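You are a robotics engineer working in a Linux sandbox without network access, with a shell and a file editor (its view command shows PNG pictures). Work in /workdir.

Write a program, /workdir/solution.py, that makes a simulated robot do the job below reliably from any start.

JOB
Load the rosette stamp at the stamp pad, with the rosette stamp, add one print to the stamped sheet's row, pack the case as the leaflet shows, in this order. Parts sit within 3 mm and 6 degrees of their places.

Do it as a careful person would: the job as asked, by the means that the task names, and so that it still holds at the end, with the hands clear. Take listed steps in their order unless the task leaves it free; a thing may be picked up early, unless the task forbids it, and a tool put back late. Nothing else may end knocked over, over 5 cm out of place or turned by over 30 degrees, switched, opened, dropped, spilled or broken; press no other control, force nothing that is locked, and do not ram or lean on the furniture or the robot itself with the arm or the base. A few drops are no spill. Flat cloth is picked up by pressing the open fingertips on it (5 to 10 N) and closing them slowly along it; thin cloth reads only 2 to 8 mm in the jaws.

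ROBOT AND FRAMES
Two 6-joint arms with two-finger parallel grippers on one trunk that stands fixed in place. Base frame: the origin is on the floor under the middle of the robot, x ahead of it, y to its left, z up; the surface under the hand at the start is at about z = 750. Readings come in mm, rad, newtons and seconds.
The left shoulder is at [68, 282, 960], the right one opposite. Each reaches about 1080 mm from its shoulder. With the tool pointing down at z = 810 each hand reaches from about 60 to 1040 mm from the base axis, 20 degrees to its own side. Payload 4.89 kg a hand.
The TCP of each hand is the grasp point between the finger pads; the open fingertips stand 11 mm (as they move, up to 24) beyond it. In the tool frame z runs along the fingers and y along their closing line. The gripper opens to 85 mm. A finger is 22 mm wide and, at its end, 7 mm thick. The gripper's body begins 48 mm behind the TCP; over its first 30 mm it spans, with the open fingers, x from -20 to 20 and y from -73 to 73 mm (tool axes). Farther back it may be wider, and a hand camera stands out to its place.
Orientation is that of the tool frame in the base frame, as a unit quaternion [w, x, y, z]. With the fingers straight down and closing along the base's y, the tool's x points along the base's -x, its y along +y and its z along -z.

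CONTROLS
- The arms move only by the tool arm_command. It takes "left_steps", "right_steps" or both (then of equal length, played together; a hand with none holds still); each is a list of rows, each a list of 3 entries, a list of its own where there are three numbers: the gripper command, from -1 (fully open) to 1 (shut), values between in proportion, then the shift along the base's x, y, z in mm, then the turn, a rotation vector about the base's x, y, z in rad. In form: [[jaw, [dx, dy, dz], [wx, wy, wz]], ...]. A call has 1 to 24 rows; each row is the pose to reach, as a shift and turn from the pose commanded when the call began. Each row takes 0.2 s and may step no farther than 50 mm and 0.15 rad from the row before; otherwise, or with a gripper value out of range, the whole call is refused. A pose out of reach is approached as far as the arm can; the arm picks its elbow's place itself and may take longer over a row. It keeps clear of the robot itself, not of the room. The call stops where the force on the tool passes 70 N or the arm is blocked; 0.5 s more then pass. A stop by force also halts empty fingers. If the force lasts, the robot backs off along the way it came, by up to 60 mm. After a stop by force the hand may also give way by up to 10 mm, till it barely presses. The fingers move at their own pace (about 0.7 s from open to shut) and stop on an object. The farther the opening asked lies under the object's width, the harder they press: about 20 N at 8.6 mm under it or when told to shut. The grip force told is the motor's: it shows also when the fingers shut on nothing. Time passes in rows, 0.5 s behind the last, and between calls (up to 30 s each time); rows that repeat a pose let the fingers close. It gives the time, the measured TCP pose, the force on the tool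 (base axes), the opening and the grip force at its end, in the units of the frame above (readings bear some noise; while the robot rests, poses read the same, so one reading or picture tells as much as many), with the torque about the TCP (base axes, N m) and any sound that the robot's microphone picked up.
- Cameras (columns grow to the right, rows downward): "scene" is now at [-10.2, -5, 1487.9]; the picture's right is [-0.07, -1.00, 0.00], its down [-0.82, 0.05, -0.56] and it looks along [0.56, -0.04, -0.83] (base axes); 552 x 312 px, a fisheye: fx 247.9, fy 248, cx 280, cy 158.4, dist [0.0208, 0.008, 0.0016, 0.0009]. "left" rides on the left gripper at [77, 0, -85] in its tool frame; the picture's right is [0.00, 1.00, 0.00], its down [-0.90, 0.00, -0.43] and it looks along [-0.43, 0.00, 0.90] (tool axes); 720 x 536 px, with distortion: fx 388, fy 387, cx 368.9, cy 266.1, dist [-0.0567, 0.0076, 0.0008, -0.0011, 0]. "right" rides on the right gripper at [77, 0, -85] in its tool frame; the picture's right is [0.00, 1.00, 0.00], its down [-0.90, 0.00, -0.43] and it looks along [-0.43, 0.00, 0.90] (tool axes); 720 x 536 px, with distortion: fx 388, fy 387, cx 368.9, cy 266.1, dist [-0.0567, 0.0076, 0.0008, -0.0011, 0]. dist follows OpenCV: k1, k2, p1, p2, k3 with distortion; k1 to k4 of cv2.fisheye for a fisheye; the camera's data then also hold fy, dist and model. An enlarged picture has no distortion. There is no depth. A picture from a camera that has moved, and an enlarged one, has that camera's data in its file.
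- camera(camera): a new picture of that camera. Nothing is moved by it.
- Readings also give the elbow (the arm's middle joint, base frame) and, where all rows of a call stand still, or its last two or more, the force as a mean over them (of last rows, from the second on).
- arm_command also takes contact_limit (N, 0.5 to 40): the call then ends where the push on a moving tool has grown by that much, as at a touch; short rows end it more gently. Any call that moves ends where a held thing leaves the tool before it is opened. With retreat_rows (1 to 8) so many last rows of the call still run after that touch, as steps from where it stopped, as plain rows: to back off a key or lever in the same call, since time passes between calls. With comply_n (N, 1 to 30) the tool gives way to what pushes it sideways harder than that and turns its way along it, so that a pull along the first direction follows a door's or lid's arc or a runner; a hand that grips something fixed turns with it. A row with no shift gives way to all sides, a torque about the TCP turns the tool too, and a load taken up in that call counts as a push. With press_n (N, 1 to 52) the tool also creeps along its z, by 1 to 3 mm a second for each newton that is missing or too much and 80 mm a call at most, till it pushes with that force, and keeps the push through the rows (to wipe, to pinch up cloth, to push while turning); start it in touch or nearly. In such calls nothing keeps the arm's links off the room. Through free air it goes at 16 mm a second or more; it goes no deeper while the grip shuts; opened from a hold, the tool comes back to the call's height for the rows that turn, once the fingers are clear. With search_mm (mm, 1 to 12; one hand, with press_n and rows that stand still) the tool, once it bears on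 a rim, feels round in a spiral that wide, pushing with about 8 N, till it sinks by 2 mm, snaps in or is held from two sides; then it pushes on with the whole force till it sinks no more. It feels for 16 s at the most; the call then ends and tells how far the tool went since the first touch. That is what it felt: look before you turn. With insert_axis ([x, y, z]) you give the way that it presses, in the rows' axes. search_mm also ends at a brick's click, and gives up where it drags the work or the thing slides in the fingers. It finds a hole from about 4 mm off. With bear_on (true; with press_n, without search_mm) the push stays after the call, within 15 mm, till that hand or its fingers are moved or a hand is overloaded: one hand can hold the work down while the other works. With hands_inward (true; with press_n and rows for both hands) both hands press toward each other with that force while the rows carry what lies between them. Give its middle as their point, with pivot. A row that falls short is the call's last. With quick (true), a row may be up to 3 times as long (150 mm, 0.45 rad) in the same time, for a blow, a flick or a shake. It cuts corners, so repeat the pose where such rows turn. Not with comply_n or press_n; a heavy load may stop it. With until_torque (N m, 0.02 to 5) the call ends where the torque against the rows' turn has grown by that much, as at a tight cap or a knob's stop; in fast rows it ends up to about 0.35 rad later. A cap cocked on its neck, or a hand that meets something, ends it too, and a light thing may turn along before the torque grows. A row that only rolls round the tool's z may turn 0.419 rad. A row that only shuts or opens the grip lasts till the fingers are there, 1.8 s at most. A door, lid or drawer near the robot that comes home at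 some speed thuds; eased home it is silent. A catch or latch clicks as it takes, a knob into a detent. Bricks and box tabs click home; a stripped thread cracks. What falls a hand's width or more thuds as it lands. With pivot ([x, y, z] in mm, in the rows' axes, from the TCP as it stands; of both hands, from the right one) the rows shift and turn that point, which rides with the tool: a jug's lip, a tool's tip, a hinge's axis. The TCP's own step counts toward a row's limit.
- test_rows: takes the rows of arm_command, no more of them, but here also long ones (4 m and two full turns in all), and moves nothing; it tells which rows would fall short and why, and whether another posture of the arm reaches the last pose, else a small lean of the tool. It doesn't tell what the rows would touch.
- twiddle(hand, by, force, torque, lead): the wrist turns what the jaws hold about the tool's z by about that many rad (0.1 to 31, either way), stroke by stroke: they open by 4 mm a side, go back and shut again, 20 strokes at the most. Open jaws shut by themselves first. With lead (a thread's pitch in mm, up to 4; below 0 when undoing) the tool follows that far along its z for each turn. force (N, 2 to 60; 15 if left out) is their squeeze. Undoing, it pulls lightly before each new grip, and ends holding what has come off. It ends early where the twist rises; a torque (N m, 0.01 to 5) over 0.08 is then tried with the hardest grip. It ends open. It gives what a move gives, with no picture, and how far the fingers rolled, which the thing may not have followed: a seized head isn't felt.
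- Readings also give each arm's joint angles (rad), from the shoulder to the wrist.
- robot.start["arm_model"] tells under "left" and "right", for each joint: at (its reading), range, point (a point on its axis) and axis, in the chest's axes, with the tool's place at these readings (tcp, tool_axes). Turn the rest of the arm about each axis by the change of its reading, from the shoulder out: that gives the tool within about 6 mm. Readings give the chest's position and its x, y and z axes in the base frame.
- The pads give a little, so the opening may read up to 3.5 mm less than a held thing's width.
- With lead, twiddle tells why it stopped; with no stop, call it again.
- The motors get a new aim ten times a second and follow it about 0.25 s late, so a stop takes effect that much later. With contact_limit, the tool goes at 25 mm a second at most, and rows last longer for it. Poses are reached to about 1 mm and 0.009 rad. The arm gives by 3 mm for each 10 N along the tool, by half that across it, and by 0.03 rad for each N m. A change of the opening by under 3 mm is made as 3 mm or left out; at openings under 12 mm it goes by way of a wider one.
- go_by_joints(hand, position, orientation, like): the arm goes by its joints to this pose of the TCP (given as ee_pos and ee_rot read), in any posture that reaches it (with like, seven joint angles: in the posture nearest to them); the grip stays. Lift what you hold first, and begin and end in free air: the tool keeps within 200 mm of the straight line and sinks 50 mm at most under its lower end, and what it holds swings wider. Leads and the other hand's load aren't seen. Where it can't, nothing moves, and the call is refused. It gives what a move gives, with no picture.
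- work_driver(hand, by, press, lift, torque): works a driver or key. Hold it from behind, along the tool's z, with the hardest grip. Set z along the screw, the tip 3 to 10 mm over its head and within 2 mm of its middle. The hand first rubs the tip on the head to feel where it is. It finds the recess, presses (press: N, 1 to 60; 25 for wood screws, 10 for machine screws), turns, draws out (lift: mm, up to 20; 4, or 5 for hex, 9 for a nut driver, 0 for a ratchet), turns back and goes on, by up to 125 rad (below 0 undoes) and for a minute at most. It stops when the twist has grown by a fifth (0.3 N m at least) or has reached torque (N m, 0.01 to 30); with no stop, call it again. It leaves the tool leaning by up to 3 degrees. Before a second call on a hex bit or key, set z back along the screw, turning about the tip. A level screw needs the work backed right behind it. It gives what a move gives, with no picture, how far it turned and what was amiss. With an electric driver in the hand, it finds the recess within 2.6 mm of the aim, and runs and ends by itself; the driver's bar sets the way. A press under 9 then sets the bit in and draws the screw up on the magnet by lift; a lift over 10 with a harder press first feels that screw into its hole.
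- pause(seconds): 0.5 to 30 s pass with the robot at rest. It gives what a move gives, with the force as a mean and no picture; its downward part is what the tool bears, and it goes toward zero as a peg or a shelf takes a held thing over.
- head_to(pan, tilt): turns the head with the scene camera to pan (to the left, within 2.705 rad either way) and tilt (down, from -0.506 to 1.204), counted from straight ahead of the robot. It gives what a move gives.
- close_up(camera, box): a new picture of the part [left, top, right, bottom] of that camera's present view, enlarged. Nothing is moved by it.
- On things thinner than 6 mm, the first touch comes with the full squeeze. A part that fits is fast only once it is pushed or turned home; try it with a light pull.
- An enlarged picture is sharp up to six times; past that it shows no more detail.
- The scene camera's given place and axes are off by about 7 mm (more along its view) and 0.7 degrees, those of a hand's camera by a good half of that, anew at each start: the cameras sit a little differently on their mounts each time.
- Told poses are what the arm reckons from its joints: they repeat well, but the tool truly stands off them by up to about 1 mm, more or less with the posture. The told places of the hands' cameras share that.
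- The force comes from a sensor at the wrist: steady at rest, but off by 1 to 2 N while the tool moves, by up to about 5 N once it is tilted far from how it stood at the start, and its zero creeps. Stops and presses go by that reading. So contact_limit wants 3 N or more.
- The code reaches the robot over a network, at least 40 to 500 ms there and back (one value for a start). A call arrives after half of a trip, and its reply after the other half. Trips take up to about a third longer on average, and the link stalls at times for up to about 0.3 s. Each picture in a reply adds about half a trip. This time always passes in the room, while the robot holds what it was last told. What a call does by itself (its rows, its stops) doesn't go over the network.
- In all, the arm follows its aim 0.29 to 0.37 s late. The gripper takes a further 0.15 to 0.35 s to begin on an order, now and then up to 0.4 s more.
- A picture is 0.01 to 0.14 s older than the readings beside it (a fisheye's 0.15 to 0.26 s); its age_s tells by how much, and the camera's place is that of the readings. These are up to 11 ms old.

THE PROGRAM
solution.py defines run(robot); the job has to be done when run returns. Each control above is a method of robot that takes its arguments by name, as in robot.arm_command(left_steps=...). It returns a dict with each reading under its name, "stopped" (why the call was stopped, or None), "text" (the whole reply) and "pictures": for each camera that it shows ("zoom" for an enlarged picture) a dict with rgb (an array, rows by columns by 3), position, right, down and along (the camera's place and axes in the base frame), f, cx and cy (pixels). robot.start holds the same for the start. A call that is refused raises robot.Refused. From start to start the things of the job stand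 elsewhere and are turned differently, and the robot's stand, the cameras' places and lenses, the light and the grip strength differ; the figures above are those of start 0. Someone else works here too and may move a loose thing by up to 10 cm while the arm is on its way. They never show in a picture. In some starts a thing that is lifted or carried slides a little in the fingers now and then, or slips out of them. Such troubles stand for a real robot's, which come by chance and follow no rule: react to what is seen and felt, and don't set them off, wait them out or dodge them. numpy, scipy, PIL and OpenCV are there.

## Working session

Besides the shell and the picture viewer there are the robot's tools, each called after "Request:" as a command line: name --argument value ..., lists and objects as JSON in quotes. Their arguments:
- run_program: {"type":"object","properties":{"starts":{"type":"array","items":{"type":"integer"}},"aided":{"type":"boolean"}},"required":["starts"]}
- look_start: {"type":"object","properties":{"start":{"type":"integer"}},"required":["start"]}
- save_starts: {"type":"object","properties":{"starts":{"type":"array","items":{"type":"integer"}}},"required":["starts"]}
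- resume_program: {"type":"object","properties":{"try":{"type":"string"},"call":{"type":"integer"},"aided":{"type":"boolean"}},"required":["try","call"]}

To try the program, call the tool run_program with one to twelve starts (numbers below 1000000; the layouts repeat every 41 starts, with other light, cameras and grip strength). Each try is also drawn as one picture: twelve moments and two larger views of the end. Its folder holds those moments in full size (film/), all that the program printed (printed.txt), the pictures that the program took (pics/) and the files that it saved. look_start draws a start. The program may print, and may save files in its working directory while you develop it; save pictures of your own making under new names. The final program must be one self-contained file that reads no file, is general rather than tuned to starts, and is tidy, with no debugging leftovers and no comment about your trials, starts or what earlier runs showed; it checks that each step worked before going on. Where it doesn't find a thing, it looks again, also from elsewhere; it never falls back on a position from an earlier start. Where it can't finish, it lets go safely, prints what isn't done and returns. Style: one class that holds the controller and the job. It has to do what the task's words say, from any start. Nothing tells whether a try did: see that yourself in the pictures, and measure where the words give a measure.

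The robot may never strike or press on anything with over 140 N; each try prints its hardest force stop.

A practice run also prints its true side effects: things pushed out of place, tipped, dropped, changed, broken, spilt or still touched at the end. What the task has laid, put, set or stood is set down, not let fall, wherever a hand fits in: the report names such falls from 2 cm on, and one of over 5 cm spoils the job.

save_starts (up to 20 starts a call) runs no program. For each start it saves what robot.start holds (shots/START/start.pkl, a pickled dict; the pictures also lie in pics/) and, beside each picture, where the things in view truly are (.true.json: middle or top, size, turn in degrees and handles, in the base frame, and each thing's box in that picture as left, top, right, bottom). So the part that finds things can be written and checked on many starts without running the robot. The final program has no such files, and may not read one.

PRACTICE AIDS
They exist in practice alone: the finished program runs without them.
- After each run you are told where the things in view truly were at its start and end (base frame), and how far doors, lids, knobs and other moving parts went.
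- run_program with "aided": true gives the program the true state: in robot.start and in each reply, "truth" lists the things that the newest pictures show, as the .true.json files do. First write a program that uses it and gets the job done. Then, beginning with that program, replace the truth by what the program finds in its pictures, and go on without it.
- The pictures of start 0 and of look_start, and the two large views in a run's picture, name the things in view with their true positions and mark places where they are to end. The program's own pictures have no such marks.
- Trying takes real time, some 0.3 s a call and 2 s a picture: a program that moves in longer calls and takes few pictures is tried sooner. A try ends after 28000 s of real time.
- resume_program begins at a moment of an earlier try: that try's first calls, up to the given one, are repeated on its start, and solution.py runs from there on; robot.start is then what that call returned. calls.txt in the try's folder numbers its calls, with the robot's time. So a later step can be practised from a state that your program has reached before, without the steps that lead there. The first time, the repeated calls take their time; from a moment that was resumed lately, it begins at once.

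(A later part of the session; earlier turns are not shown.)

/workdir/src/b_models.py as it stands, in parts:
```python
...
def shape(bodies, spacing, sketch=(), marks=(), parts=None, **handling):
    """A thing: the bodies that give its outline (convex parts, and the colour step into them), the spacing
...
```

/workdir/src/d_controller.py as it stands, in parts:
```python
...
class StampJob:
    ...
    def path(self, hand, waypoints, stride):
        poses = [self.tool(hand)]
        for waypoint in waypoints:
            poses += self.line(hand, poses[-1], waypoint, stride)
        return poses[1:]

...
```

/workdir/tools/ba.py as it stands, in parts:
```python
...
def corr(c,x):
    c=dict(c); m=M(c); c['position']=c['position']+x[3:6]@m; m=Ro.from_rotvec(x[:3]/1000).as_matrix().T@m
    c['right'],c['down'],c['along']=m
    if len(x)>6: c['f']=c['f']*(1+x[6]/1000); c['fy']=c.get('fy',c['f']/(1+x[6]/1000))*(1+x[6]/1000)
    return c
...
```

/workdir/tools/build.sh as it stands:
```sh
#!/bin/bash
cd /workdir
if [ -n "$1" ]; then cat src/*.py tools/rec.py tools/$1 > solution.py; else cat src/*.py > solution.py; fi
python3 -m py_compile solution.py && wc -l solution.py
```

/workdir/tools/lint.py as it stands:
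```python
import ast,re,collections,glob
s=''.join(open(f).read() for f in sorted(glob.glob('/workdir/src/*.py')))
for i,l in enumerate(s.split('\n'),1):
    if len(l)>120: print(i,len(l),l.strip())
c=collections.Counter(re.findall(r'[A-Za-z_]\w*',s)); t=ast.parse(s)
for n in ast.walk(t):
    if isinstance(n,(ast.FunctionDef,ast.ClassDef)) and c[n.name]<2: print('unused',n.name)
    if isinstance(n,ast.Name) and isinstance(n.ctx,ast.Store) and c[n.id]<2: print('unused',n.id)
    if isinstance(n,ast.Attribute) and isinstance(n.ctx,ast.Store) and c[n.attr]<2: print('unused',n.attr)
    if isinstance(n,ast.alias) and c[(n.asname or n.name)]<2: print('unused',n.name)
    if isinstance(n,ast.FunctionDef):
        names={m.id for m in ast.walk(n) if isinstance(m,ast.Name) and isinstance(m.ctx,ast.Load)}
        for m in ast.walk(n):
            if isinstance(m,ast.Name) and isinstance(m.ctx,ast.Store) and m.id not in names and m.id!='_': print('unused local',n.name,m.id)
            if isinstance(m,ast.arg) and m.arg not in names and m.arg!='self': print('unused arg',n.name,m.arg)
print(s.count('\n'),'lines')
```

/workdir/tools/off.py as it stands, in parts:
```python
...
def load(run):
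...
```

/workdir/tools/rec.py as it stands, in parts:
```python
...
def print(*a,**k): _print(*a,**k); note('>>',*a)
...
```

```bash
cd /workdir && python3 tools/lint.py; tools/build.sh && grep -n -i -E "truth|pickle|open\(|debug" solution.py; rm -rf /tmp/src_035; cp -r src /tmp/src_035
```

```text
unused __init__
1467 lines
1467 solution.py
```

Request:
run_program --starts '[1000,1001,1002,1003,1004,1005,1006,1007,1008,1009,1010,1011]'

```text
start 1000: the program ran to its end; ended at 751 s after 318 calls; force stops 0; side effects: none; picture: runs/035_start1000/film.png
truly, at the start (base frame, mm): rosette stamp middle [869.0, 103.0, 763.0], turned -138.0 degrees; stamp pad middle [851.0, 222.0, 757.0], turned -80.0 degrees; stamped sheet middle [772.0, -41.0, 750.0], its own corners [[624.0, 65.0, 750.0], [623.0, -145.0, 750.0], [920.0, -146.0, 750.0], [921.0, 64.0, 750.0]], 100% lying open; stamp case middle [586.0, -282.0, 756.0], turned -88.0 degrees; stamp pad lid middle [850.0, 222.0, 758.0], turned -80.0 degrees; star stamp middle [789.0, 102.0, 763.0], turned -132.0 degrees; heart stamp middle [878.0, -218.0, 767.0], turned -62.0 degrees; sun stamp middle [874.0, -264.0, 767.0], turned -98.0 degrees; moon stamp middle [878.0, -306.0, 767.0], turned -68.0 degrees; flower stamp middle [835.0, -219.0, 767.0], turned -61.0 degrees; arrow stamp middle [832.0, -306.0, 767.0], turned -78.0 degrees; clear hood middle [724.0, -298.0, 778.0], turned -88.0 degrees; invoice middle [705.0, -525.0, 750.0], its own corners [[596.0, -457.0, 750.0], [604.0, -605.0, 750.0], [814.0, -594.0, 750.0], [806.0, -446.0, 750.0]], 100% lying open; drop stamp middle [834.0, -349.0, 767.0], turned -112.0 degrees; leaf stamp middle [830.0, -267.0, 767.0], turned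 -65.0 degrees; tick stamp middle [878.0, -351.0, 767.0], turned -92.0 degrees
truly, at the end (base frame, mm): rosette stamp middle [606.0, -287.0, 769.0], turned 92.0 degrees; stamp pad middle [585.0, -214.0, 763.0], turned -88.0 degrees; stamped sheet middle [772.0, -40.0, 750.0], its own corners [[624.0, 65.0, 750.0], [624.0, -145.0, 750.0], [921.0, -145.0, 750.0], [921.0, 65.0, 750.0]], 100% lying open; stamp case middle [586.0, -282.0, 756.0], turned -88.0 degrees; stamp pad lid middle [583.0, -215.0, 764.0], turned -88.0 degrees; star stamp middle [608.0, -321.0, 769.0], turned -161.0 degrees; heart stamp middle [609.0, -353.0, 769.0], turned -88.0 degrees; sun stamp middle [610.0, -387.0, 769.0], turned -118.0 degrees; moon stamp middle [566.0, -289.0, 769.0], turned -87.0 degrees; flower stamp middle [568.0, -322.0, 769.0], turned -160.0 degrees; arrow stamp middle [568.0, -355.0, 769.0], turned -89.0 degrees; clear hood middle [586.0, -282.0, 784.0], turned -88.0 degrees; rocker blotter middle [630.0, -715.0, 778.0], turned -84.0 degrees
truly, parts that move: red ink pad lid turns from 0 (shut) to 125 (open) degrees: -0 at the start, -0 to -0 on the way, -0 at the end
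Trying again: the pad slipped out of the fingers.
The print is made and the case is packed.

start 1001: the program ran to its end; ended at 628 s after 303 calls; force stops 0; side effects: none; picture: runs/035_start1001/film.png
truly, at the start (base frame, mm): rosette stamp middle [909.0, 263.0, 763.0], turned -116.0 degrees; stamp pad middle [883.0, 400.0, 757.0], turned -60.0 degrees; stamped sheet middle [822.0, 109.0, 750.0], its own corners [[674.0, 215.0, 750.0], [673.0, 5.0, 750.0], [970.0, 4.0, 750.0], [971.0, 214.0, 750.0]], 100% lying open; stamp case middle [602.0, -152.0, 756.0], turned -79.0 degrees; stamp pad lid middle [882.0, 400.0, 758.0], turned -60.0 degrees; star stamp middle [786.0, 247.0, 763.0], turned -164.0 degrees; heart stamp middle [923.0, -72.0, 767.0], turned -59.0 degrees; sun stamp middle [922.0, -118.0, 767.0], turned -95.0 degrees; moon stamp middle [927.0, -160.0, 767.0], turned -65.0 degrees; flower stamp middle [880.0, -75.0, 767.0], turned -59.0 degrees; arrow stamp middle [881.0, -162.0, 767.0], turned -75.0 degrees; clear hood middle [781.0, -130.0, 778.0], turned -92.0 degrees; invoice middle [755.0, -375.0, 750.0], its own corners [[646.0, -307.0, 750.0], [654.0, -455.0, 750.0], [864.0, -444.0, 750.0], [856.0, -296.0, 750.0]], 100% lying open; drop stamp middle [885.0, -205.0, 767.0], turned -110.0 degrees; leaf stamp middle [877.0, -123.0, 767.0], turned -62.0 degrees; tick stamp middle [929.0, -205.0, 767.0], turned -89.0 degrees
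truly, at the end (base frame, mm): rosette stamp middle [623.0, -154.0, 769.0], turned 100.0 degrees; stamp pad middle [590.0, -86.0, 763.0], turned -80.0 degrees; stamped sheet middle [822.0, 109.0, 750.0], its own corners [[674.0, 215.0, 750.0], [673.0, 5.0, 750.0], [970.0, 4.0, 750.0], [971.0, 214.0, 750.0]], 100% lying open; stamp case middle [602.0, -152.0, 756.0], turned -79.0 degrees; stamp pad lid middle [589.0, -86.0, 764.0], turned -80.0 degrees; star stamp middle [629.0, -186.0, 769.0], turned 138.0 degrees; heart stamp middle [636.0, -218.0, 769.0], turned -79.0 degrees; sun stamp middle [642.0, -250.0, 769.0], turned -80.0 degrees; moon stamp middle [585.0, -162.0, 769.0], turned -78.0 degrees; flower stamp middle [590.0, -194.0, 769.0], turned -152.0 degrees; arrow stamp middle [596.0, -226.0, 769.0], turned -80.0 degrees; clear hood middle [603.0, -153.0, 784.0], turned -79.0 degrees
truly, parts that move: red ink pad lid turns from 0 (shut) to 125 (open) degrees: -0 at the start, -0 to -0 on the way, -0 at the end
The print is made and the case is packed.

start 1002: the program ran to its end; ended at 608 s after 310 calls; force stops 0; side effects: none; picture: runs/035_start1002/film.png
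truly, at the start (base frame, mm): rosette stamp middle [911.0, 178.0, 763.0], turned -109.0 degrees; stamp pad middle [795.0, 246.0, 757.0], turned -88.0 degrees; stamped sheet middle [772.0, 9.0, 750.0], its own corners [[624.0, 115.0, 750.0], [623.0, -95.0, 750.0], [920.0, -96.0, 750.0], [921.0, 114.0, 750.0]], 100% lying open; stamp case middle [593.0, -261.0, 756.0], turned -91.0 degrees; stamp pad lid middle [794.0, 246.0, 758.0], turned -88.0 degrees; star stamp middle [723.0, 224.0, 763.0], turned -58.0 degrees; heart stamp middle [871.0, -186.0, 767.0], turned -68.0 degrees; sun stamp middle [863.0, -232.0, 767.0], turned -104.0 degrees; moon stamp middle [861.0, -273.0, 767.0], turned -75.0 degrees; flower stamp middle [829.0, -183.0, 767.0], turned -68.0 degrees; arrow stamp middle [815.0, -268.0, 767.0], turned -85.0 degrees; clear hood middle [710.0, -255.0, 778.0], turned -87.0 degrees; drop stamp middle [813.0, -312.0, 767.0], turned -119.0 degrees; leaf stamp middle [818.0, -230.0, 767.0], turned -71.0 degrees; picture stamp tray middle [842.0, -250.0, 756.0], turned -97.0 degrees; tick stamp middle [856.0, -319.0, 767.0], turned -98.0 degrees
truly, at the end (base frame, mm): rosette stamp middle [613.0, -267.0, 769.0], turned 89.0 degrees; stamp pad middle [594.0, -194.0, 763.0], turned -91.0 degrees; stamped sheet middle [772.0, 9.0, 750.0], its own corners [[624.0, 115.0, 750.0], [623.0, -95.0, 750.0], [920.0, -96.0, 750.0], [921.0, 114.0, 750.0]], 100% lying open; stamp case middle [593.0, -261.0, 756.0], turned -91.0 degrees; stamp pad lid middle [593.0, -193.0, 764.0], turned -91.0 degrees; star stamp middle [613.0, -300.0, 769.0], turned -91.0 degrees; heart stamp middle [612.0, -333.0, 769.0], turned -91.0 degrees; sun stamp middle [613.0, -366.0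, 769.0], turned 180.0 degrees; moon stamp middle [574.0, -267.0, 769.0], turned -90.0 degrees; flower stamp middle [573.0, -300.0, 769.0], turned -163.0 degrees; arrow stamp middle [573.0, -333.0, 769.0], turned -92.0 degrees; clear hood middle [594.0, -261.0, 784.0], turned -90.0 degrees; rocker blotter middle [630.0, -665.0, 778.0], turned -84.0 degrees
truly, parts that move: red ink pad lid turns from 0 (shut) to 125 (open) degrees: -0 at the start, -0 to -0 on the way, -0 at the end
The print is made and the case is packed.

start 1003: the program ran to its end; ended at 682 s after 333 calls; force stops 0; side effects: none; picture: runs/035_start1003/film.png
truly, at the start (base frame, mm): rosette stamp middle [790.0, 52.0, 763.0], turned 12.0 degrees; stamp pad middle [827.0, 166.0, 757.0], turned -89.0 degrees; stamped sheet middle [672.0, -90.0, 750.0], its own corners [[524.0, 15.0, 750.0], [523.0, -195.0, 750.0], [820.0, -196.0, 750.0], [821.0, 14.0, 750.0]], 100% lying open; stamp case middle [448.0, -338.0, 756.0], turned -105.0 degrees; stamp pad lid middle [826.0, 166.0, 758.0], turned -89.0 degrees; star stamp middle [564.0, 89.0, 763.0], turned 36.0 degrees; heart stamp middle [771.0, -240.0, 767.0], turned -68.0 degrees; sun stamp middle [763.0, -286.0, 767.0], turned -104.0 degrees; moon stamp middle [762.0, -328.0, 767.0], turned -74.0 degrees; flower stamp middle [729.0, -237.0, 767.0], turned -67.0 degrees; arrow stamp middle [717.0, -323.0, 767.0], turned -84.0 degrees; clear hood middle [613.0, -354.0, 778.0], turned -92.0 degrees; drop stamp middle [714.0, -367.0, 767.0], turned -118.0 degrees; tick stamp middle [758.0, -373.0, 767.0], turned -98.0 degrees; leaf stamp middle [719.0, -285.0, 767.0], turned -71.0 degrees; picture stamp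 tray middle [742.0, -305.0, 756.0], turned -96.0 degrees
truly, at the end (base frame, mm): rosette stamp middle [467.0, -348.0, 769.0], turned -105.0 degrees; stamp pad middle [465.0, -273.0, 763.0], turned -106.0 degrees; stamped sheet middle [672.0, -90.0, 750.0], its own corners [[524.0, 15.0, 750.0], [523.0, -195.0, 750.0], [820.0, -196.0, 750.0], [821.0, 14.0, 750.0]], 100% lying open; stamp case middle [448.0, -338.0, 756.0], turned -105.0 degrees; stamp pad lid middle [464.0, -272.0, 764.0], turned -105.0 degrees; star stamp middle [458.0, -380.0, 769.0], turned -34.0 degrees; heart stamp middle [449.0, -412.0, 769.0], turned -104.0 degrees; sun stamp middle [440.0, -444.0, 769.0], turned -165.0 degrees; moon stamp middle [427.0, -338.0, 769.0], turned -103.0 degrees; flower stamp middle [418.0, -370.0, 769.0], turned -178.0 degrees; arrow stamp middle [410.0, -402.0, 769.0], turned -105.0 degrees; clear hood middle [449.0, -339.0, 784.0], turned -105.0 degrees; rocker blotter middle [530.0, -765.0, 778.0], turned -84.0 degrees; phrase stamp middle [630.0, -735.0, 794.0], turned -95.0 degrees; invoice middle [605.0, -575.0, 750.0], its own corners [[496.0, -507.0, 750.0], [504.0, -654.0, 750.0], [714.0, -643.0, 750.0], [706.0, -496.0, 750.0]], 100% lying open; phrase stamp wheel middle [630.0, -739.0, 762.0], turned to 0.0 degrees (shut 0.0, open 270.0)
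truly, parts that move: phrase stamp wheel turns from 0 (shut) to 270 (open) degrees: 0 at the start, 0 to 0 on the way, 0 at the end; red ink pad lid turns from 0 (shut) to 125 (open) degrees: -0 at the start, -0 to -0 on the way, -0 at the end
The print is made and the case is packed.

start 1004: the program ran to its end; ended at 710 s after 335 calls; force stops 0; side effects: none; picture: runs/035_start1004/film.png
truly, at the start (base frame, mm): rosette stamp middle [876.0, 44.0, 763.0], turned -129.0 degrees; stamp pad middle [830.0, 190.0, 757.0], turned -65.0 degrees; stamped sheet middle [772.0, -91.0, 750.0], its own corners [[624.0, 15.0, 750.0], [623.0, -195.0, 750.0], [920.0, -196.0, 750.0], [921.0, 14.0, 750.0]], 100% lying open; stamp case middle [615.0, -337.0, 756.0], turned -92.0 degrees; stamp pad lid middle [829.0, 190.0, 758.0], turned -65.0 degrees; star stamp middle [788.0, 97.0, 763.0], turned -26.0 degrees; heart stamp middle [868.0, -278.0, 767.0], turned -60.0 degrees; sun stamp middle [866.0, -325.0, 767.0], turned -96.0 degrees; moon stamp middle [870.0, -366.0, 767.0], turned -67.0 degrees; flower stamp middle [825.0, -281.0, 767.0], turned -60.0 degrees; arrow stamp middle [824.0, -368.0, 767.0], turned -77.0 degrees; clear hood middle [732.0, -332.0, 778.0], turned -91.0 degrees; invoice middle [705.0, -575.0, 750.0], its own corners [[596.0, -507.0, 750.0], [604.0, -655.0, 750.0], [814.0, -644.0, 750.0], [806.0, -496.0, 750.0]], 100% lying open; leaf stamp middle [821.0, -329.0, 767.0], turned -63.0 degrees; drop stamp middle [827.0, -411.0, 767.0], turned -111.0 degrees; picture stamp tray middle [847.0, -346.0, 756.0], turned -89.0 degrees
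truly, at the end (base frame, mm): rosette stamp middle [635.0, -344.0, 769.0], turned 88.0 degrees; stamp pad middle [618.0, -270.0, 763.0], turned -92.0 degrees; stamped sheet middle [772.0, -91.0, 750.0], its own corners [[624.0, 15.0, 750.0], [623.0, -195.0, 750.0], [920.0, -196.0, 750.0], [921.0, 14.0, 750.0]], 100% lying open; stamp case middle [615.0, -337.0, 756.0], turned -92.0 degrees; stamp pad lid middle [617.0, -269.0, 764.0], turned -92.0 degrees; star stamp middle [633.0, -376.0, 769.0], turned -92.0 degrees; heart stamp middle [632.0, -409.0, 769.0], turned -93.0 degrees; sun stamp middle [631.0, -442.0, 769.0], turned -153.0 degrees; moon stamp middle [595.0, -342.0, 769.0], turned -92.0 degrees; flower stamp middle [594.0, -374.0, 769.0], turned -92.0 degrees; arrow stamp middle [592.0, -408.0, 769.0], turned -93.0 degrees; clear hood middle [615.0, -336.0, 784.0], turned -92.0 degrees; rocker blotter middle [630.0, -765.0, 778.0], turned -84.0 degrees
truly, parts that move: red ink pad lid turns from 0 (shut) to 125 (open) degrees: -0 at the start, -0 to -0 on the way, -0 at the end
Trying again: the pad slipped out of the fingers.
The print is made and the case is packed.

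start 1005: the program ran to its end; ended at 687 s after 330 calls; force stops 0; side effects: none; picture: runs/035_start1005/film.png
truly, at the start (base frame, mm): rosette stamp middle [850.0, 273.0, 763.0], turned -140.0 degrees; stamp pad middle [961.0, 317.0, 757.0], turned -41.0 degrees; stamped sheet middle [822.0, 59.0, 750.0], its own corners [[674.0, 165.0, 750.0], [673.0, -45.0, 750.0], [970.0, -46.0, 750.0], [971.0, 164.0, 750.0]], 100% lying open; stamp case middle [599.0, -191.0, 756.0], turned -105.0 degrees; stamp pad lid middle [960.0, 316.0, 758.0], turned -41.0 degrees; star stamp middle [689.0, 237.0, 763.0], turned 156.0 degrees; heart stamp middle [916.0, -123.0, 767.0], turned -60.0 degrees; sun stamp middle [915.0, -170.0, 767.0], turned -96.0 degrees; moon stamp middle [919.0, -211.0, 767.0], turned -66.0 degrees; flower stamp middle [874.0, -126.0, 767.0], turned -59.0 degrees; arrow stamp middle [873.0, -213.0, 767.0], turned -76.0 degrees; clear hood middle [771.0, -201.0, 778.0], turned -86.0 degrees; invoice middle [755.0, -425.0, 750.0], its own corners [[646.0, -357.0, 750.0], [654.0, -505.0, 750.0], [864.0, -494.0, 750.0], [856.0, -346.0, 750.0]], 100% lying open; leaf stamp middle [870.0, -174.0, 767.0], turned -63.0 degrees; drop stamp middle [877.0, -256.0, 767.0], turned -110.0 degrees
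truly, at the end (base frame, mm): rosette stamp middle [616.0, -201.0, 769.0], turned 75.0 degrees; stamp pad middle [616.0, -126.0, 763.0], turned -105.0 degrees; stamped sheet middle [822.0, 59.0, 750.0], its own corners [[674.0, 165.0, 750.0], [673.0, -45.0, 750.0], [970.0, -46.0, 750.0], [971.0, 164.0, 750.0]], 100% lying open; stamp case middle [599.0, -191.0, 756.0], turned -105.0 degrees; stamp pad lid middle [615.0, -125.0, 764.0], turned -105.0 degrees; star stamp middle [608.0, -233.0, 769.0], turned 112.0 degrees; heart stamp middle [599.0, -264.0, 769.0], turned -104.0 degrees; sun stamp middle [591.0, -296.0, 769.0], turned -45.0 degrees; moon stamp middle [578.0, -190.0, 769.0], turned -104.0 degrees; flower stamp middle [569.0, -222.0, 769.0], turned -32.0 degrees; arrow stamp middle [561.0, -254.0, 769.0], turned -105.0 degrees; clear hood middle [599.0, -190.0, 784.0], turned -105.0 degrees
truly, parts that move: red ink pad lid turns from 0 (shut) to 125 (open) degrees: -0 at the start, -0 to -0 on the way, -0 at the end; phrase stamp wheel turns from 0 (shut) to 270 (open) degrees: 0 at the start, 0 to 0 on the way, 0 at the end; blue ink pad lid turns from 0 (shut) to 125 (open) degrees: -0 at the start, -0 to -0 on the way, -0 at the end; pre-inked stamp top slides from 0 (shut) to 8 (open) mm: -0 at the start, -0 to -0 on the way, -0 at the end
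Trying again: the hood slipped out of the fingers.
The print is made and the case is packed.

start 1006: the program ran to its end; ended at 664 s after 341 calls; force stops 0; side effects: none; picture: runs/035_start1006/film.png
truly, at the start (base frame, mm): rosette stamp middle [960.0, 215.0, 763.0], turned -49.0 degrees; stamp pad middle [823.0, 352.0, 757.0], turned -63.0 degrees; stamped sheet middle [822.0, 59.0, 750.0], its own corners [[674.0, 165.0, 750.0], [673.0, -45.0, 750.0], [970.0, -46.0, 750.0], [971.0, 164.0, 750.0]], 100% lying open; stamp case middle [638.0, -201.0, 756.0], turned -98.0 degrees; stamp pad lid middle [822.0, 351.0, 758.0], turned -63.0 degrees; star stamp middle [753.0, 238.0, 763.0], turned -166.0 degrees; heart stamp middle [924.0, -81.0, 767.0], turned -61.0 degrees; sun stamp middle [921.0, -127.0, 767.0], turned -97.0 degrees; moon stamp middle [925.0, -169.0, 767.0], turned -67.0 degrees; flower stamp middle [881.0, -83.0, 767.0], turned -60.0 degrees; arrow stamp middle [879.0, -170.0, 767.0], turned -77.0 degrees; clear hood middle [785.0, -212.0, 778.0], turned -93.0 degrees; invoice middle [755.0, -425.0, 750.0], its own corners [[646.0, -357.0, 750.0], [654.0, -505.0, 750.0], [864.0, -494.0, 750.0], [856.0, -346.0, 750.0]], 100% lying open; drop stamp middle [882.0, -213.0, 767.0], turned -111.0 degrees
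truly, at the end (base frame, mm): rosette stamp middle [657.0, -209.0, 769.0], turned -98.0 degrees; stamp pad middle [647.0, -134.0, 763.0], turned -98.0 degrees; stamped sheet middle [822.0, 59.0, 750.0], its own corners [[674.0, 165.0, 750.0], [673.0, -45.0, 750.0], [970.0, -46.0, 750.0], [971.0, 164.0, 750.0]], 100% lying open; stamp case middle [638.0, -200.0, 756.0], turned -98.0 degrees; stamp pad lid middle [646.0, -133.0, 764.0], turned -98.0 degrees; star stamp middle [653.0, -241.0, 769.0], turned 119.0 degrees; heart stamp middle [649.0, -274.0, 769.0], turned -99.0 degrees; sun stamp middle [644.0, -306.0, 769.0], turned -68.0 degrees; moon stamp middle [617.0, -203.0, 769.0], turned -94.0 degrees; flower stamp middle [614.0, -236.0, 769.0], turned -26.0 degrees; arrow stamp middle [609.0, -268.0, 769.0], turned -99.0 degrees; clear hood middle [639.0, -199.0, 784.0], turned -98.0 degrees
truly, parts that move: red ink pad lid turns from 0 (shut) to 125 (open) degrees: -0 at the start, -0 to -0 on the way, -0 at the end
Trying again: the pad slipped out of the fingers.
The print is made and the case is packed.

start 1007: the program ran to its end; ended at 777 s after 344 calls; force stops 0; side effects: none; picture: runs/035_start1007/film.png
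truly, at the start (base frame, mm): rosette stamp middle [875.0, 140.0, 763.0], turned -143.0 degrees; stamp pad middle [779.0, 210.0, 757.0], turned -81.0 degrees; stamped sheet middle [772.0, -41.0, 750.0], its own corners [[624.0, 65.0, 750.0], [623.0, -145.0, 750.0], [920.0, -146.0, 750.0], [921.0, 64.0, 750.0]], 100% lying open; stamp case middle [600.0, -310.0, 756.0], turned 92.0 degrees; stamp pad lid middle [778.0, 210.0, 758.0], turned -81.0 degrees; star stamp middle [759.0, 93.0, 763.0], turned -31.0 degrees; heart stamp middle [877.0, -208.0, 767.0], turned -61.0 degrees; sun stamp middle [874.0, -254.0, 767.0], turned -97.0 degrees; moon stamp middle [877.0, -296.0, 767.0], turned -68.0 degrees; flower stamp middle [834.0, -210.0, 767.0], turned -61.0 degrees; arrow stamp middle [831.0, -297.0, 767.0], turned -78.0 degrees; clear hood middle [726.0, -295.0, 778.0], turned -86.0 degrees; invoice middle [705.0, -525.0, 750.0], its own corners [[596.0, -457.0, 750.0], [604.0, -605.0, 750.0], [814.0, -594.0, 750.0], [806.0, -446.0, 750.0]], 100% lying open; drop stamp middle [834.0, -340.0, 767.0], turned -112.0 degrees; leaf stamp middle [829.0, -258.0, 767.0], turned -64.0 degrees; picture stamp tray middle [855.0, -275.0, 756.0], turned -90.0 degrees
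truly, at the end (base frame, mm): rosette stamp middle [579.0, -305.0, 769.0], turned 92.0 degrees; stamp pad middle [602.0, -377.0, 763.0], turned 91.0 degrees; stamped sheet middle [772.0, -41.0, 750.0], its own corners [[624.0, 65.0, 750.0], [623.0, -145.0, 750.0], [920.0, -146.0, 750.0], [921.0, 64.0, 750.0]], 100% lying open; stamp case middle [600.0, -310.0, 756.0], turned 92.0 degrees; stamp pad lid middle [603.0, -377.0, 764.0], turned 92.0 degrees; star stamp middle [579.0, -272.0, 769.0], turned 19.0 degrees; heart stamp middle [578.0, -238.0, 769.0], turned 92.0 degrees; sun stamp middle [576.0, -206.0, 769.0], turned -29.0 degrees; moon stamp middle [619.0, -304.0, 769.0], turned 91.0 degrees; flower stamp middle [619.0, -271.0, 769.0], turned 19.0 degrees; arrow stamp middle [618.0, -238.0, 769.0], turned 91.0 degrees; clear hood middle [600.0, -310.0, 784.0], turned -88.0 degrees; rocker blotter middle [630.0, -715.0, 778.0], turned -84.0 degrees
truly, parts that move: red ink pad lid turns from 0 (shut) to 125 (open) degrees: -0 at the start, -0 to -0 on the way, -0 at the end; phrase stamp wheel turns from 0 (shut) to 270 (open) degrees: 0 at the start, 0 to 0 on the way, 0 at the end; pre-inked stamp top slides from 0 (shut) to 8 (open) mm: -0 at the start, -0 to -0 on the way, -0 at the end; blue ink pad lid turns from 0 (shut) to 125 (open) degrees: -0 at the start, -0 to -0 on the way, -0 at the end
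Trying again: the rosette slipped out of the fingers.
The print is made and the case is packed.

start 1008: the program ran to its end; ended at 615 s after 312 calls; force stops 0; side effects: none; picture: runs/035_start1008/film.png
truly, at the start (base frame, mm): rosette stamp middle [957.0, 142.0, 763.0], turned -134.0 degrees; stamp pad middle [879.0, 303.0, 757.0], turned -58.0 degrees; stamped sheet middle [822.0, 9.0, 750.0], its own corners [[674.0, 115.0, 750.0], [673.0, -95.0, 750.0], [970.0, -96.0, 750.0], [971.0, 114.0, 750.0]], 100% lying open; stamp case middle [632.0, -240.0, 756.0], turned -90.0 degrees; stamp pad lid middle [878.0, 303.0, 758.0], turned -58.0 degrees; star stamp middle [799.0, 162.0, 763.0], turned -26.0 degrees; heart stamp middle [927.0, -158.0, 767.0], turned -61.0 degrees; sun stamp middle [924.0, -205.0, 767.0], turned -97.0 degrees; moon stamp middle [927.0, -246.0, 767.0], turned -68.0 degrees; flower stamp middle [884.0, -160.0, 767.0], turned -61.0 degrees; arrow stamp middle [881.0, -247.0, 767.0], turned -78.0 degrees; clear hood middle [789.0, -237.0, 778.0], turned -89.0 degrees; rocker blotter middle [680.0, -665.0, 778.0], turned -84.0 degrees
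truly, at the end (base frame, mm): rosette stamp middle [652.0, -246.0, 769.0], turned 90.0 degrees; stamp pad middle [631.0, -173.0, 763.0], turned -90.0 degrees; stamped sheet middle [822.0, 9.0, 750.0], its own corners [[674.0, 115.0, 750.0], [673.0, -95.0, 750.0], [970.0, -96.0, 750.0], [971.0, 114.0, 750.0]], 100% lying open; stamp case middle [632.0, -240.0, 756.0], turned -90.0 degrees; stamp pad lid middle [631.0, -173.0, 764.0], turned -90.0 degrees; star stamp middle [652.0, -279.0, 769.0], turned -89.0 degrees; heart stamp middle [652.0, -312.0, 769.0], turned -89.0 degrees; sun stamp middle [652.0, -346.0, 769.0], turned -150.0 degrees; moon stamp middle [612.0, -246.0, 769.0], turned -89.0 degrees; flower stamp middle [612.0, -280.0, 769.0], turned -161.0 degrees; arrow stamp middle [612.0, -312.0, 769.0], turned -90.0 degrees; clear hood middle [632.0, -240.0, 784.0], turned -89.0 degrees
truly, parts that move: red ink pad lid turns from 0 (shut) to 125 (open) degrees: -0 at the start, -0 to -0 on the way, -0 at the end
The print is made and the case is packed.

start 1009: the program ran to its end; ended at 706 s after 329 calls; force stops 0; side effects: none; picture: runs/035_start1009/film.png
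truly, at the start (base frame, mm): rosette stamp middle [888.0, 147.0, 763.0], turned 106.0 degrees; stamp pad middle [773.0, 253.0, 757.0], turned -37.0 degrees; stamped sheet middle [772.0, 9.0, 750.0], its own corners [[624.0, 115.0, 750.0], [623.0, -95.0, 750.0], [920.0, -96.0, 750.0], [921.0, 114.0, 750.0]], 100% lying open; stamp case middle [577.0, -237.0, 756.0], turned -86.0 degrees; stamp pad lid middle [772.0, 252.0, 758.0], turned -37.0 degrees; star stamp middle [722.0, 152.0, 763.0], turned -51.0 degrees; heart stamp middle [874.0, -156.0, 767.0], turned -59.0 degrees; sun stamp middle [873.0, -202.0, 767.0], turned -95.0 degrees; moon stamp middle [878.0, -244.0, 767.0], turned -66.0 degrees; flower stamp middle [832.0, -159.0, 767.0], turned -59.0 degrees; arrow stamp middle [832.0, -246.0, 767.0], turned -76.0 degrees; clear hood middle [710.0, -229.0, 778.0], turned -90.0 degrees; leaf stamp middle [829.0, -207.0, 767.0], turned -62.0 degrees; drop stamp middle [836.0, -289.0, 767.0], turned -110.0 degrees; picture stamp tray middle [855.0, -224.0, 756.0], turned -88.0 degrees; tick stamp middle [880.0, -289.0, 767.0], turned -89.0 degrees
truly, at the end (base frame, mm): rosette stamp middle [597.0, -241.0, 769.0], turned 94.0 degrees; stamp pad middle [573.0, -169.0, 763.0], turned -86.0 degrees; stamped sheet middle [772.0, 9.0, 750.0], its own corners [[624.0, 115.0, 750.0], [623.0, -95.0, 750.0], [920.0, -96.0, 750.0], [921.0, 114.0, 750.0]], 100% lying open; stamp case middle [577.0, -237.0, 756.0], turned -86.0 degrees; stamp pad lid middle [571.0, -169.0, 764.0], turned -86.0 degrees; star stamp middle [600.0, -273.0, 769.0], turned -86.0 degrees; heart stamp middle [602.0, -306.0, 769.0], turned -86.0 degrees; sun stamp middle [604.0, -340.0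, 769.0], turned -146.0 degrees; moon stamp middle [558.0, -244.0, 769.0], turned -86.0 degrees; flower stamp middle [560.0, -277.0, 769.0], turned -159.0 degrees; arrow stamp middle [562.0, -310.0, 769.0], turned -87.0 degrees; clear hood middle [577.0, -236.0, 784.0], turned -86.0 degrees; rocker blotter middle [630.0, -665.0, 778.0], turned -84.0 degrees
truly, parts that move: red ink pad lid turns from 0 (shut) to 125 (open) degrees: -0 at the start, -0 to -0 on the way, -0 at the end; phrase stamp wheel turns from 0 (shut) to 270 (open) degrees: 0 at the start, 0 to 0 on the way, 0 at the end
Trying again: the rosette slipped out of the fingers.
The print is made and the case is packed.

start 1010: the program ran to its end; ended at 672 s after 329 calls; force stops 0; side effects: none; picture: runs/035_start1010/film.png
truly, at the start (base frame, mm): rosette stamp middle [869.0, 205.0, 763.0], turned -112.0 degrees; stamp pad middle [812.0, 333.0, 757.0], turned -67.0 degrees; stamped sheet middle [822.0, 9.0, 750.0], its own corners [[674.0, 115.0, 750.0], [673.0, -95.0, 750.0], [970.0, -96.0, 750.0], [971.0, 114.0, 750.0]], 100% lying open; stamp case middle [658.0, -249.0, 756.0], turned -94.0 degrees; stamp pad lid middle [811.0, 332.0, 758.0], turned -67.0 degrees; star stamp middle [737.0, 225.0, 763.0], turned -52.0 degrees; heart stamp middle [922.0, -194.0, 767.0], turned -63.0 degrees; flower stamp middle [880.0, -195.0, 767.0], turned -63.0 degrees; clear hood middle [774.0, -246.0, 778.0], turned -89.0 degrees; rocker blotter middle [680.0, -665.0, 778.0], turned -84.0 degrees; phrase stamp middle [780.0, -635.0, 794.0], turned -95.0 degrees
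truly, at the end (base frame, mm): rosette stamp middle [679.0, -257.0, 769.0], turned 86.0 degrees; stamp pad middle [663.0, -181.0, 763.0], turned -94.0 degrees; stamped sheet middle [822.0, 9.0, 750.0], its own corners [[674.0, 115.0, 750.0], [673.0, -95.0, 750.0], [970.0, -96.0, 750.0], [971.0, 114.0, 750.0]], 100% lying open; stamp case middle [658.0, -249.0, 756.0], turned -94.0 degrees; stamp pad lid middle [661.0, -182.0, 764.0], turned -94.0 degrees; star stamp middle [676.0, -290.0, 769.0], turned -94.0 degrees; heart stamp middle [674.0, -323.0, 769.0], turned -94.0 degrees; sun stamp middle [671.0, -356.0, 769.0], turned -155.0 degrees; moon stamp middle [639.0, -254.0, 769.0], turned -92.0 degrees; flower stamp middle [636.0, -286.0, 769.0], turned -166.0 degrees; arrow stamp middle [633.0, -319.0, 769.0], turned -93.0 degrees; clear hood middle [658.0, -249.0, 784.0], turned -94.0 degrees
truly, parts that move: red ink pad lid turns from 0 (shut) to 125 (open) degrees: -0 at the start, -0 to -0 on the way, -0 at the end; phrase stamp wheel turns from 0 (shut) to 270 (open) degrees: 0 at the start, 0 to 0 on the way, 0 at the end; pre-inked stamp top slides from 0 (shut) to 8 (open) mm: -0 at the start, -0 to -0 on the way, -0 at the end
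Trying again: the pad slipped out of the fingers.
The print is made and the case is packed.

start 1011: the program ran to its end; ended at 684 s after 327 calls; force stops 0; side effects: none; picture: runs/035_start1011/film.png
truly, at the start (base frame, mm): rosette stamp middle [907.0, 99.0, 763.0], turned -127.0 degrees; stamp pad middle [782.0, 247.0, 757.0], turned -64.0 degrees; stamped sheet middle [772.0, -41.0, 750.0], its own corners [[624.0, 65.0, 750.0], [623.0, -145.0, 750.0], [920.0, -146.0, 750.0], [921.0, 64.0, 750.0]], 100% lying open; stamp case middle [598.0, -292.0, 756.0], turned -90.0 degrees; stamp pad lid middle [781.0, 247.0, 758.0], turned -64.0 degrees; star stamp middle [738.0, 109.0, 763.0], turned 123.0 degrees; heart stamp middle [863.0, -238.0, 767.0], turned -61.0 degrees; sun stamp middle [860.0, -285.0, 767.0], turned -97.0 degrees; moon stamp middle [864.0, -327.0, 767.0], turned -67.0 degrees; flower stamp middle [820.0, -241.0, 767.0], turned -60.0 degrees; arrow stamp middle [818.0, -328.0, 767.0], turned -77.0 degrees; clear hood middle [720.0, -291.0, 778.0], turned -88.0 degrees; leaf stamp middle [816.0, -289.0, 767.0], turned -64.0 degrees; drop stamp middle [821.0, -371.0, 767.0], turned -111.0 degrees; picture stamp tray middle [842.0, -306.0, 756.0], turned -89.0 degrees
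truly, at the end (base frame, mm): rosette stamp middle [618.0, -298.0, 769.0], turned 91.0 degrees; stamp pad middle [598.0, -224.0, 763.0], turned -89.0 degrees; stamped sheet middle [772.0, -41.0, 750.0], its own corners [[624.0, 65.0, 750.0], [623.0, -145.0, 750.0], [920.0, -146.0, 750.0], [921.0, 64.0, 750.0]], 100% lying open; stamp case middle [598.0, -292.0, 756.0], turned -90.0 degrees; stamp pad lid middle [597.0, -224.0, 764.0], turned -90.0 degrees; star stamp middle [618.0, -331.0, 769.0], turned 55.0 degrees; heart stamp middle [618.0, -364.0, 769.0], turned -90.0 degrees; sun stamp middle [618.0, -397.0, 769.0], turned -150.0 degrees; moon stamp middle [577.0, -298.0, 769.0], turned -90.0 degrees; flower stamp middle [579.0, -331.0, 769.0], turned -163.0 degrees; arrow stamp middle [578.0, -363.0, 769.0], turned -91.0 degrees; clear hood middle [598.0, -292.0, 784.0], turned -90.0 degrees; rocker blotter middle [630.0, -715.0, 778.0], turned -84.0 degrees
truly, parts that move: red ink pad lid turns from 0 (shut) to 125 (open) degrees: -0 at the start, -0 to -0 on the way, -0 at the end
Trying again: the lid is not where it was seen.
The print is made and the case is packed.
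```

```bash
cd /workdir && ls runs/035_start1000 && ls runs/035_start1000/pics | head -80 && sed -n 1,12p runs/035_start1000/calls.txt | cut -c1-200 && cat tools/prints.py && ls runs/035_start1000/film
```

```text
calls.txt
film
film.png
pics
printed.txt
solution.py
000_left.json
000_left.png
000_right.json
000_right.png
000_scene.json
000_scene.png
004_right.json
004_right.png
007_right.json
007_right.png
009_right.json
009_right.png
012_right.json
012_right.png
015_right.json
015_right.png
018_right.json
018_right.png
023_left.json
023_left.png
026_left.json
026_left.png
028_left.json
028_left.png
031_left.json
031_left.png
034_left.json
034_left.png
037_left.json
037_left.png
039_left.json
039_left.png
042_left.json
042_left.png
043_zoom.json
043_zoom.png
045_left.json
045_left.png
048_zoom.json
048_zoom.png
051_left.json
051_left.png
053_zoom.json
053_zoom.png
056_left.json
056_left.png
058_left.json
058_left.png
061_zoom.json
061_zoom.png
064_zoom.json
064_zoom.png
071_zoom.json
071_zoom.png
078_left.json
078_left.png
081_zoom.json
081_zoom.png
084_zoom.json
084_zoom.png
090_zoom.json
090_zoom.png
097_zoom.json
097_zoom.png
100_zoom.json
100_zoom.png
106_zoom.json
106_zoom.png
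107_zoom.json
107_zoom.png
116_left.json
116_left.png
117_zoom.json
117_zoom.png
123_left.json
123_left.png
124_zoom.json
124_zoom.png
134_zoom.json
134_zoom.png
1 3.5 s arm_command
2 6.0 s arm_command
3 6.4 s camera
4 12.7 s arm_command
5 13.1 s camera
6 17.4 s arm_command
7 17.8 s camera
8 22.0 s arm_command
9 22.4 s camera
10 26.9 s arm_command
11 27.3 s camera
12 32.2 s arm_command
# prints.py 'glob' : the sheet's row before and after the print, rectified -> /tmp/m.png
import sys; sys.path.insert(0,'/workdir/tools')
from off import *
import os,re
ims=[]
for d in sorted(glob.glob('/workdir/runs/'+sys.argv[1])):
    run=os.path.basename(d); j,log,V,X=load(run)
    ks=[int(m[1]) for l in open(d+'/trace.txt') if (m:=re.match(r'#(\d+) t\d+ prints',l))]
    if len(ks)<2: continue
    v=V[ks[-1]](); im,_=rectify(v,j.at['sheet']@j.print_place,75,0.33); im=im[150:-150]
    im=np.ascontiguousarray(np.clip(im*230/np.percentile(im,80),0,255).astype(np.uint8)); h,w=im.shape[:2]
    for dx,dy in((0,1),(0,-1)): cv2.line(im,(w//2,h//2+dy*40),(w//2,h//2+dy*55),(255,0,0),1)
    cv2.putText(im,run[4:],(5,15),0,0.5,(255,0,0),1); ims.append(im)
sheet(ims,3,440,'/tmp/m.png')
00_0s.png
01_27s.png
02_63s.png
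03_89s.png
04_132s.png
05_171s.png
06_245s.png
07_307s.png
08_434s.png
09_536s.png
10_700s.png
11_751s.png
```

View /workdir/runs/035_start1006/film.png

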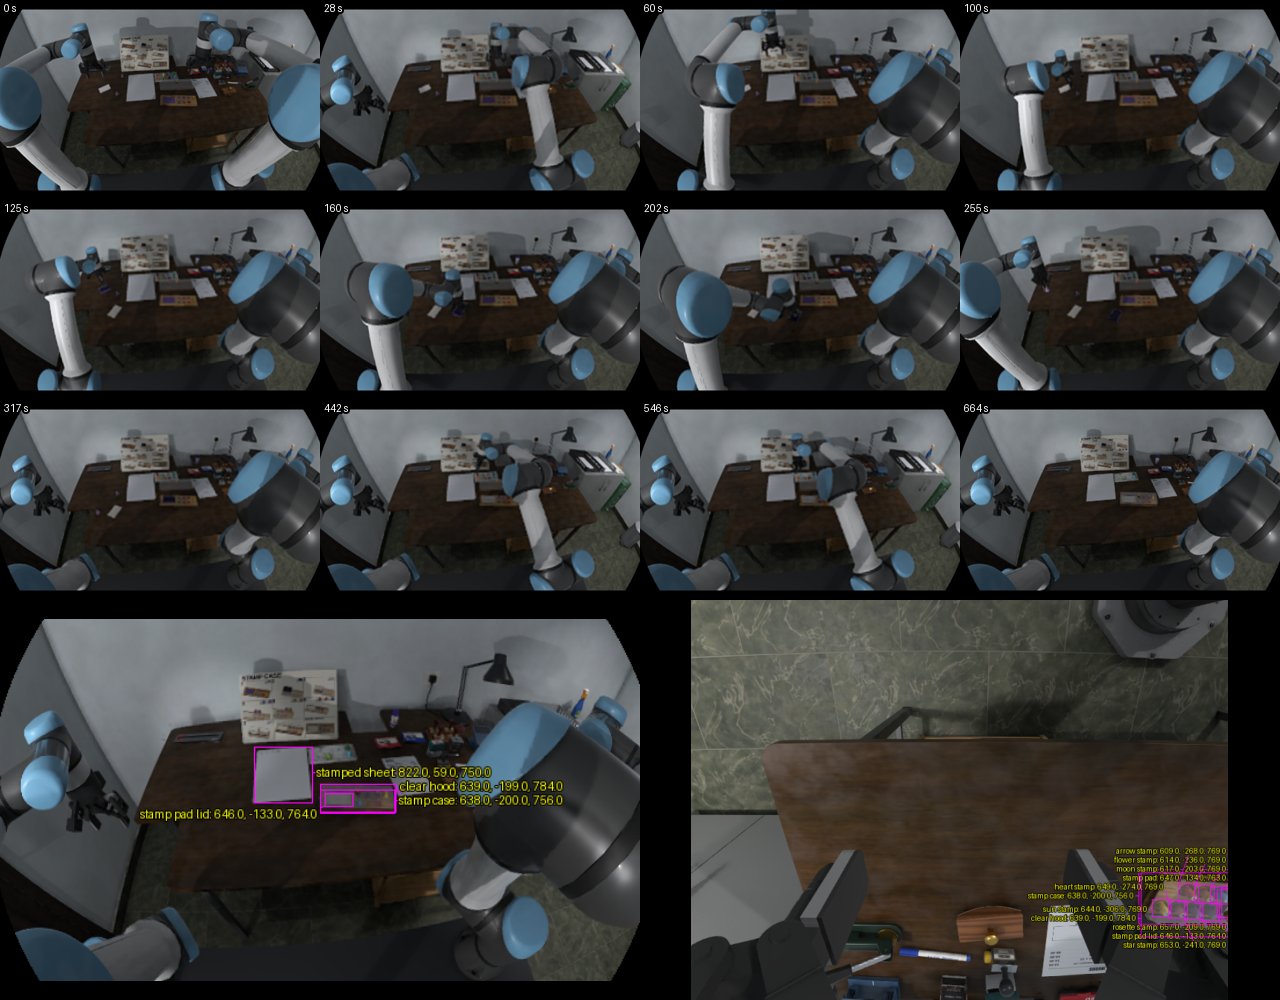

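```bash
cd /workdir && cat > tools/fprints.py <<'EOF'
# fprints.py 'glob' : final (untraced) runs: the last paper close-up, rectified on the desk plane -> /tmp/m.png
import sys,glob,os,json,numpy as np,cv2
sys.path.insert(0,'/workdir/tools')
ims=[]
for d in sorted(glob.glob('/workdir/runs/'+sys.argv[1])):
    best=[]
    for f in sorted(glob.glob(d+'/pics/*_zoom.png')):
        c=json.load(open(f[:-4]+'.json')); im=cv2.imread(f)
        p=np.array(c['position']); a=np.array(c['along']); t=(750-p[2])/a[2]; q=p+t*a
        g=im.astype(float); white=((g.min(2)>0.8*g.max(2))&(g.min(2)>95)).mean()
        best.append((f,white,t,q,c,im))
    # a 'prints' picture is a zoom that directly follows a plain picture
    cand=[b for b in best if b[1]>0.25 and any(os.path.exists(b[0].replace(os.path.basename(b[0]),'%03d_%s.png'%(int(os.path.basename(b[0])[:3])-1,h))) for h in('left','right'))]
    if not cand: print(d,'none'); continue
    f,w,t,q,c,im=cand[-1]
    p,r,dn,a=(np.array(c[k]) for k in('position','right','down','along'))
    # the point at the picture's middle
    ray=a+r*(im.shape[1]/2-c['cx'])/c['f']+dn*(im.shape[0]/2-c['cy'])/c['f']; q=p+ray*(750-p[2])/ray[2]
    gy,gx=np.meshgrid(q[1]+np.arange(95,-45,-0.33),q[0]+np.arange(24,-24,-0.33))
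    P=np.dstack([gx,gy,0*gx+750])-p; u=(P@r)/(P@a)*c['f']+c['cx']; v=(P@dn)/(P@a)*c['f']+c['cy']
    o=cv2.remap(im,u.astype('f4'),v.astype('f4'),cv2.INTER_LINEAR)
    o=np.clip(o*230./np.percentile(o,85),0,255).astype('u1'); cv2.putText(o,os.path.basename(d)[9:]+' '+os.path.basename(f)[:3],(5,15),0,.5,(0,0,255),1)
    ims.append(o[:144,:420]); print(os.path.basename(d),[os.path.basename(b[0])[:3] for b in cand])
while len(ims)%3: ims.append(0*ims[0])
cv2.imwrite('/tmp/m.png',np.vstack([np.hstack(ims[i:i+3]) for i in range(0,len(ims),3)]))
EOF
python3 tools/fprints.py '035*'
```

```text
035_start1000 ['043', '117', '124', '144', '342']
/workdir/runs/035_start1001 none
035_start1002 ['040', '112', '119', '138', '185', '192', '329']
/workdir/runs/035_start1003 none
035_start1004 ['040', '120', '142', '355']
035_start1005 ['119', '140', '331', '351']
035_start1006 ['040', '131', '138', '158', '205', '363']
035_start1007 ['040', '367']
035_start1008 ['040', '120', '140']
035_start1009 ['140', '147', '167', '349']
035_start1010 ['122', '142', '351']
035_start1011 ['113', '120', '141', '348']
```

View /tmp/m.png

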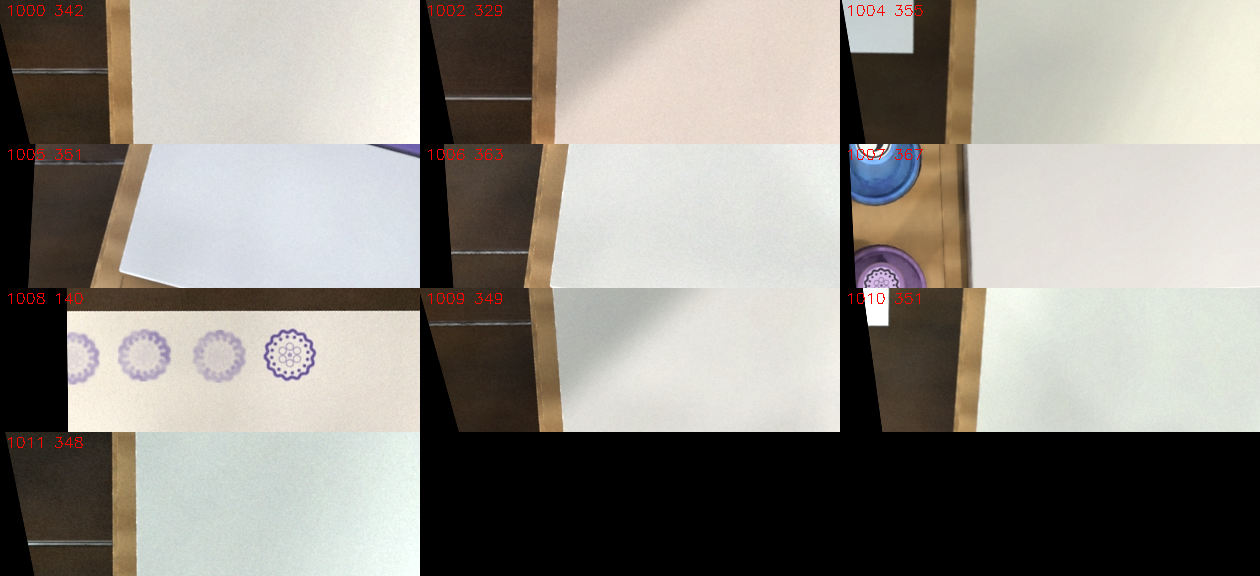

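```bash
cd /workdir && python3 - <<'EOF'
s=open('tools/fprints.py').read()
s=s.replace("if b[1]>0.25 and any","if b[3][0]>780 and -100<b[3][1]<200 and 190<b[2]<235 and b[4]['f']<1100 and any")
open('tools/fprints.py','w').write(s)
EOF
python3 tools/fprints.py '035*'
```

```text
035_start1000 ['144']
035_start1001 ['139']
035_start1002 ['138']
035_start1003 ['139']
035_start1004 ['142']
035_start1005 ['140']
035_start1006 ['158']
035_start1007 ['140']
035_start1008 ['113']
035_start1009 ['167']
035_start1010 ['115', '142']
035_start1011 ['141']
```

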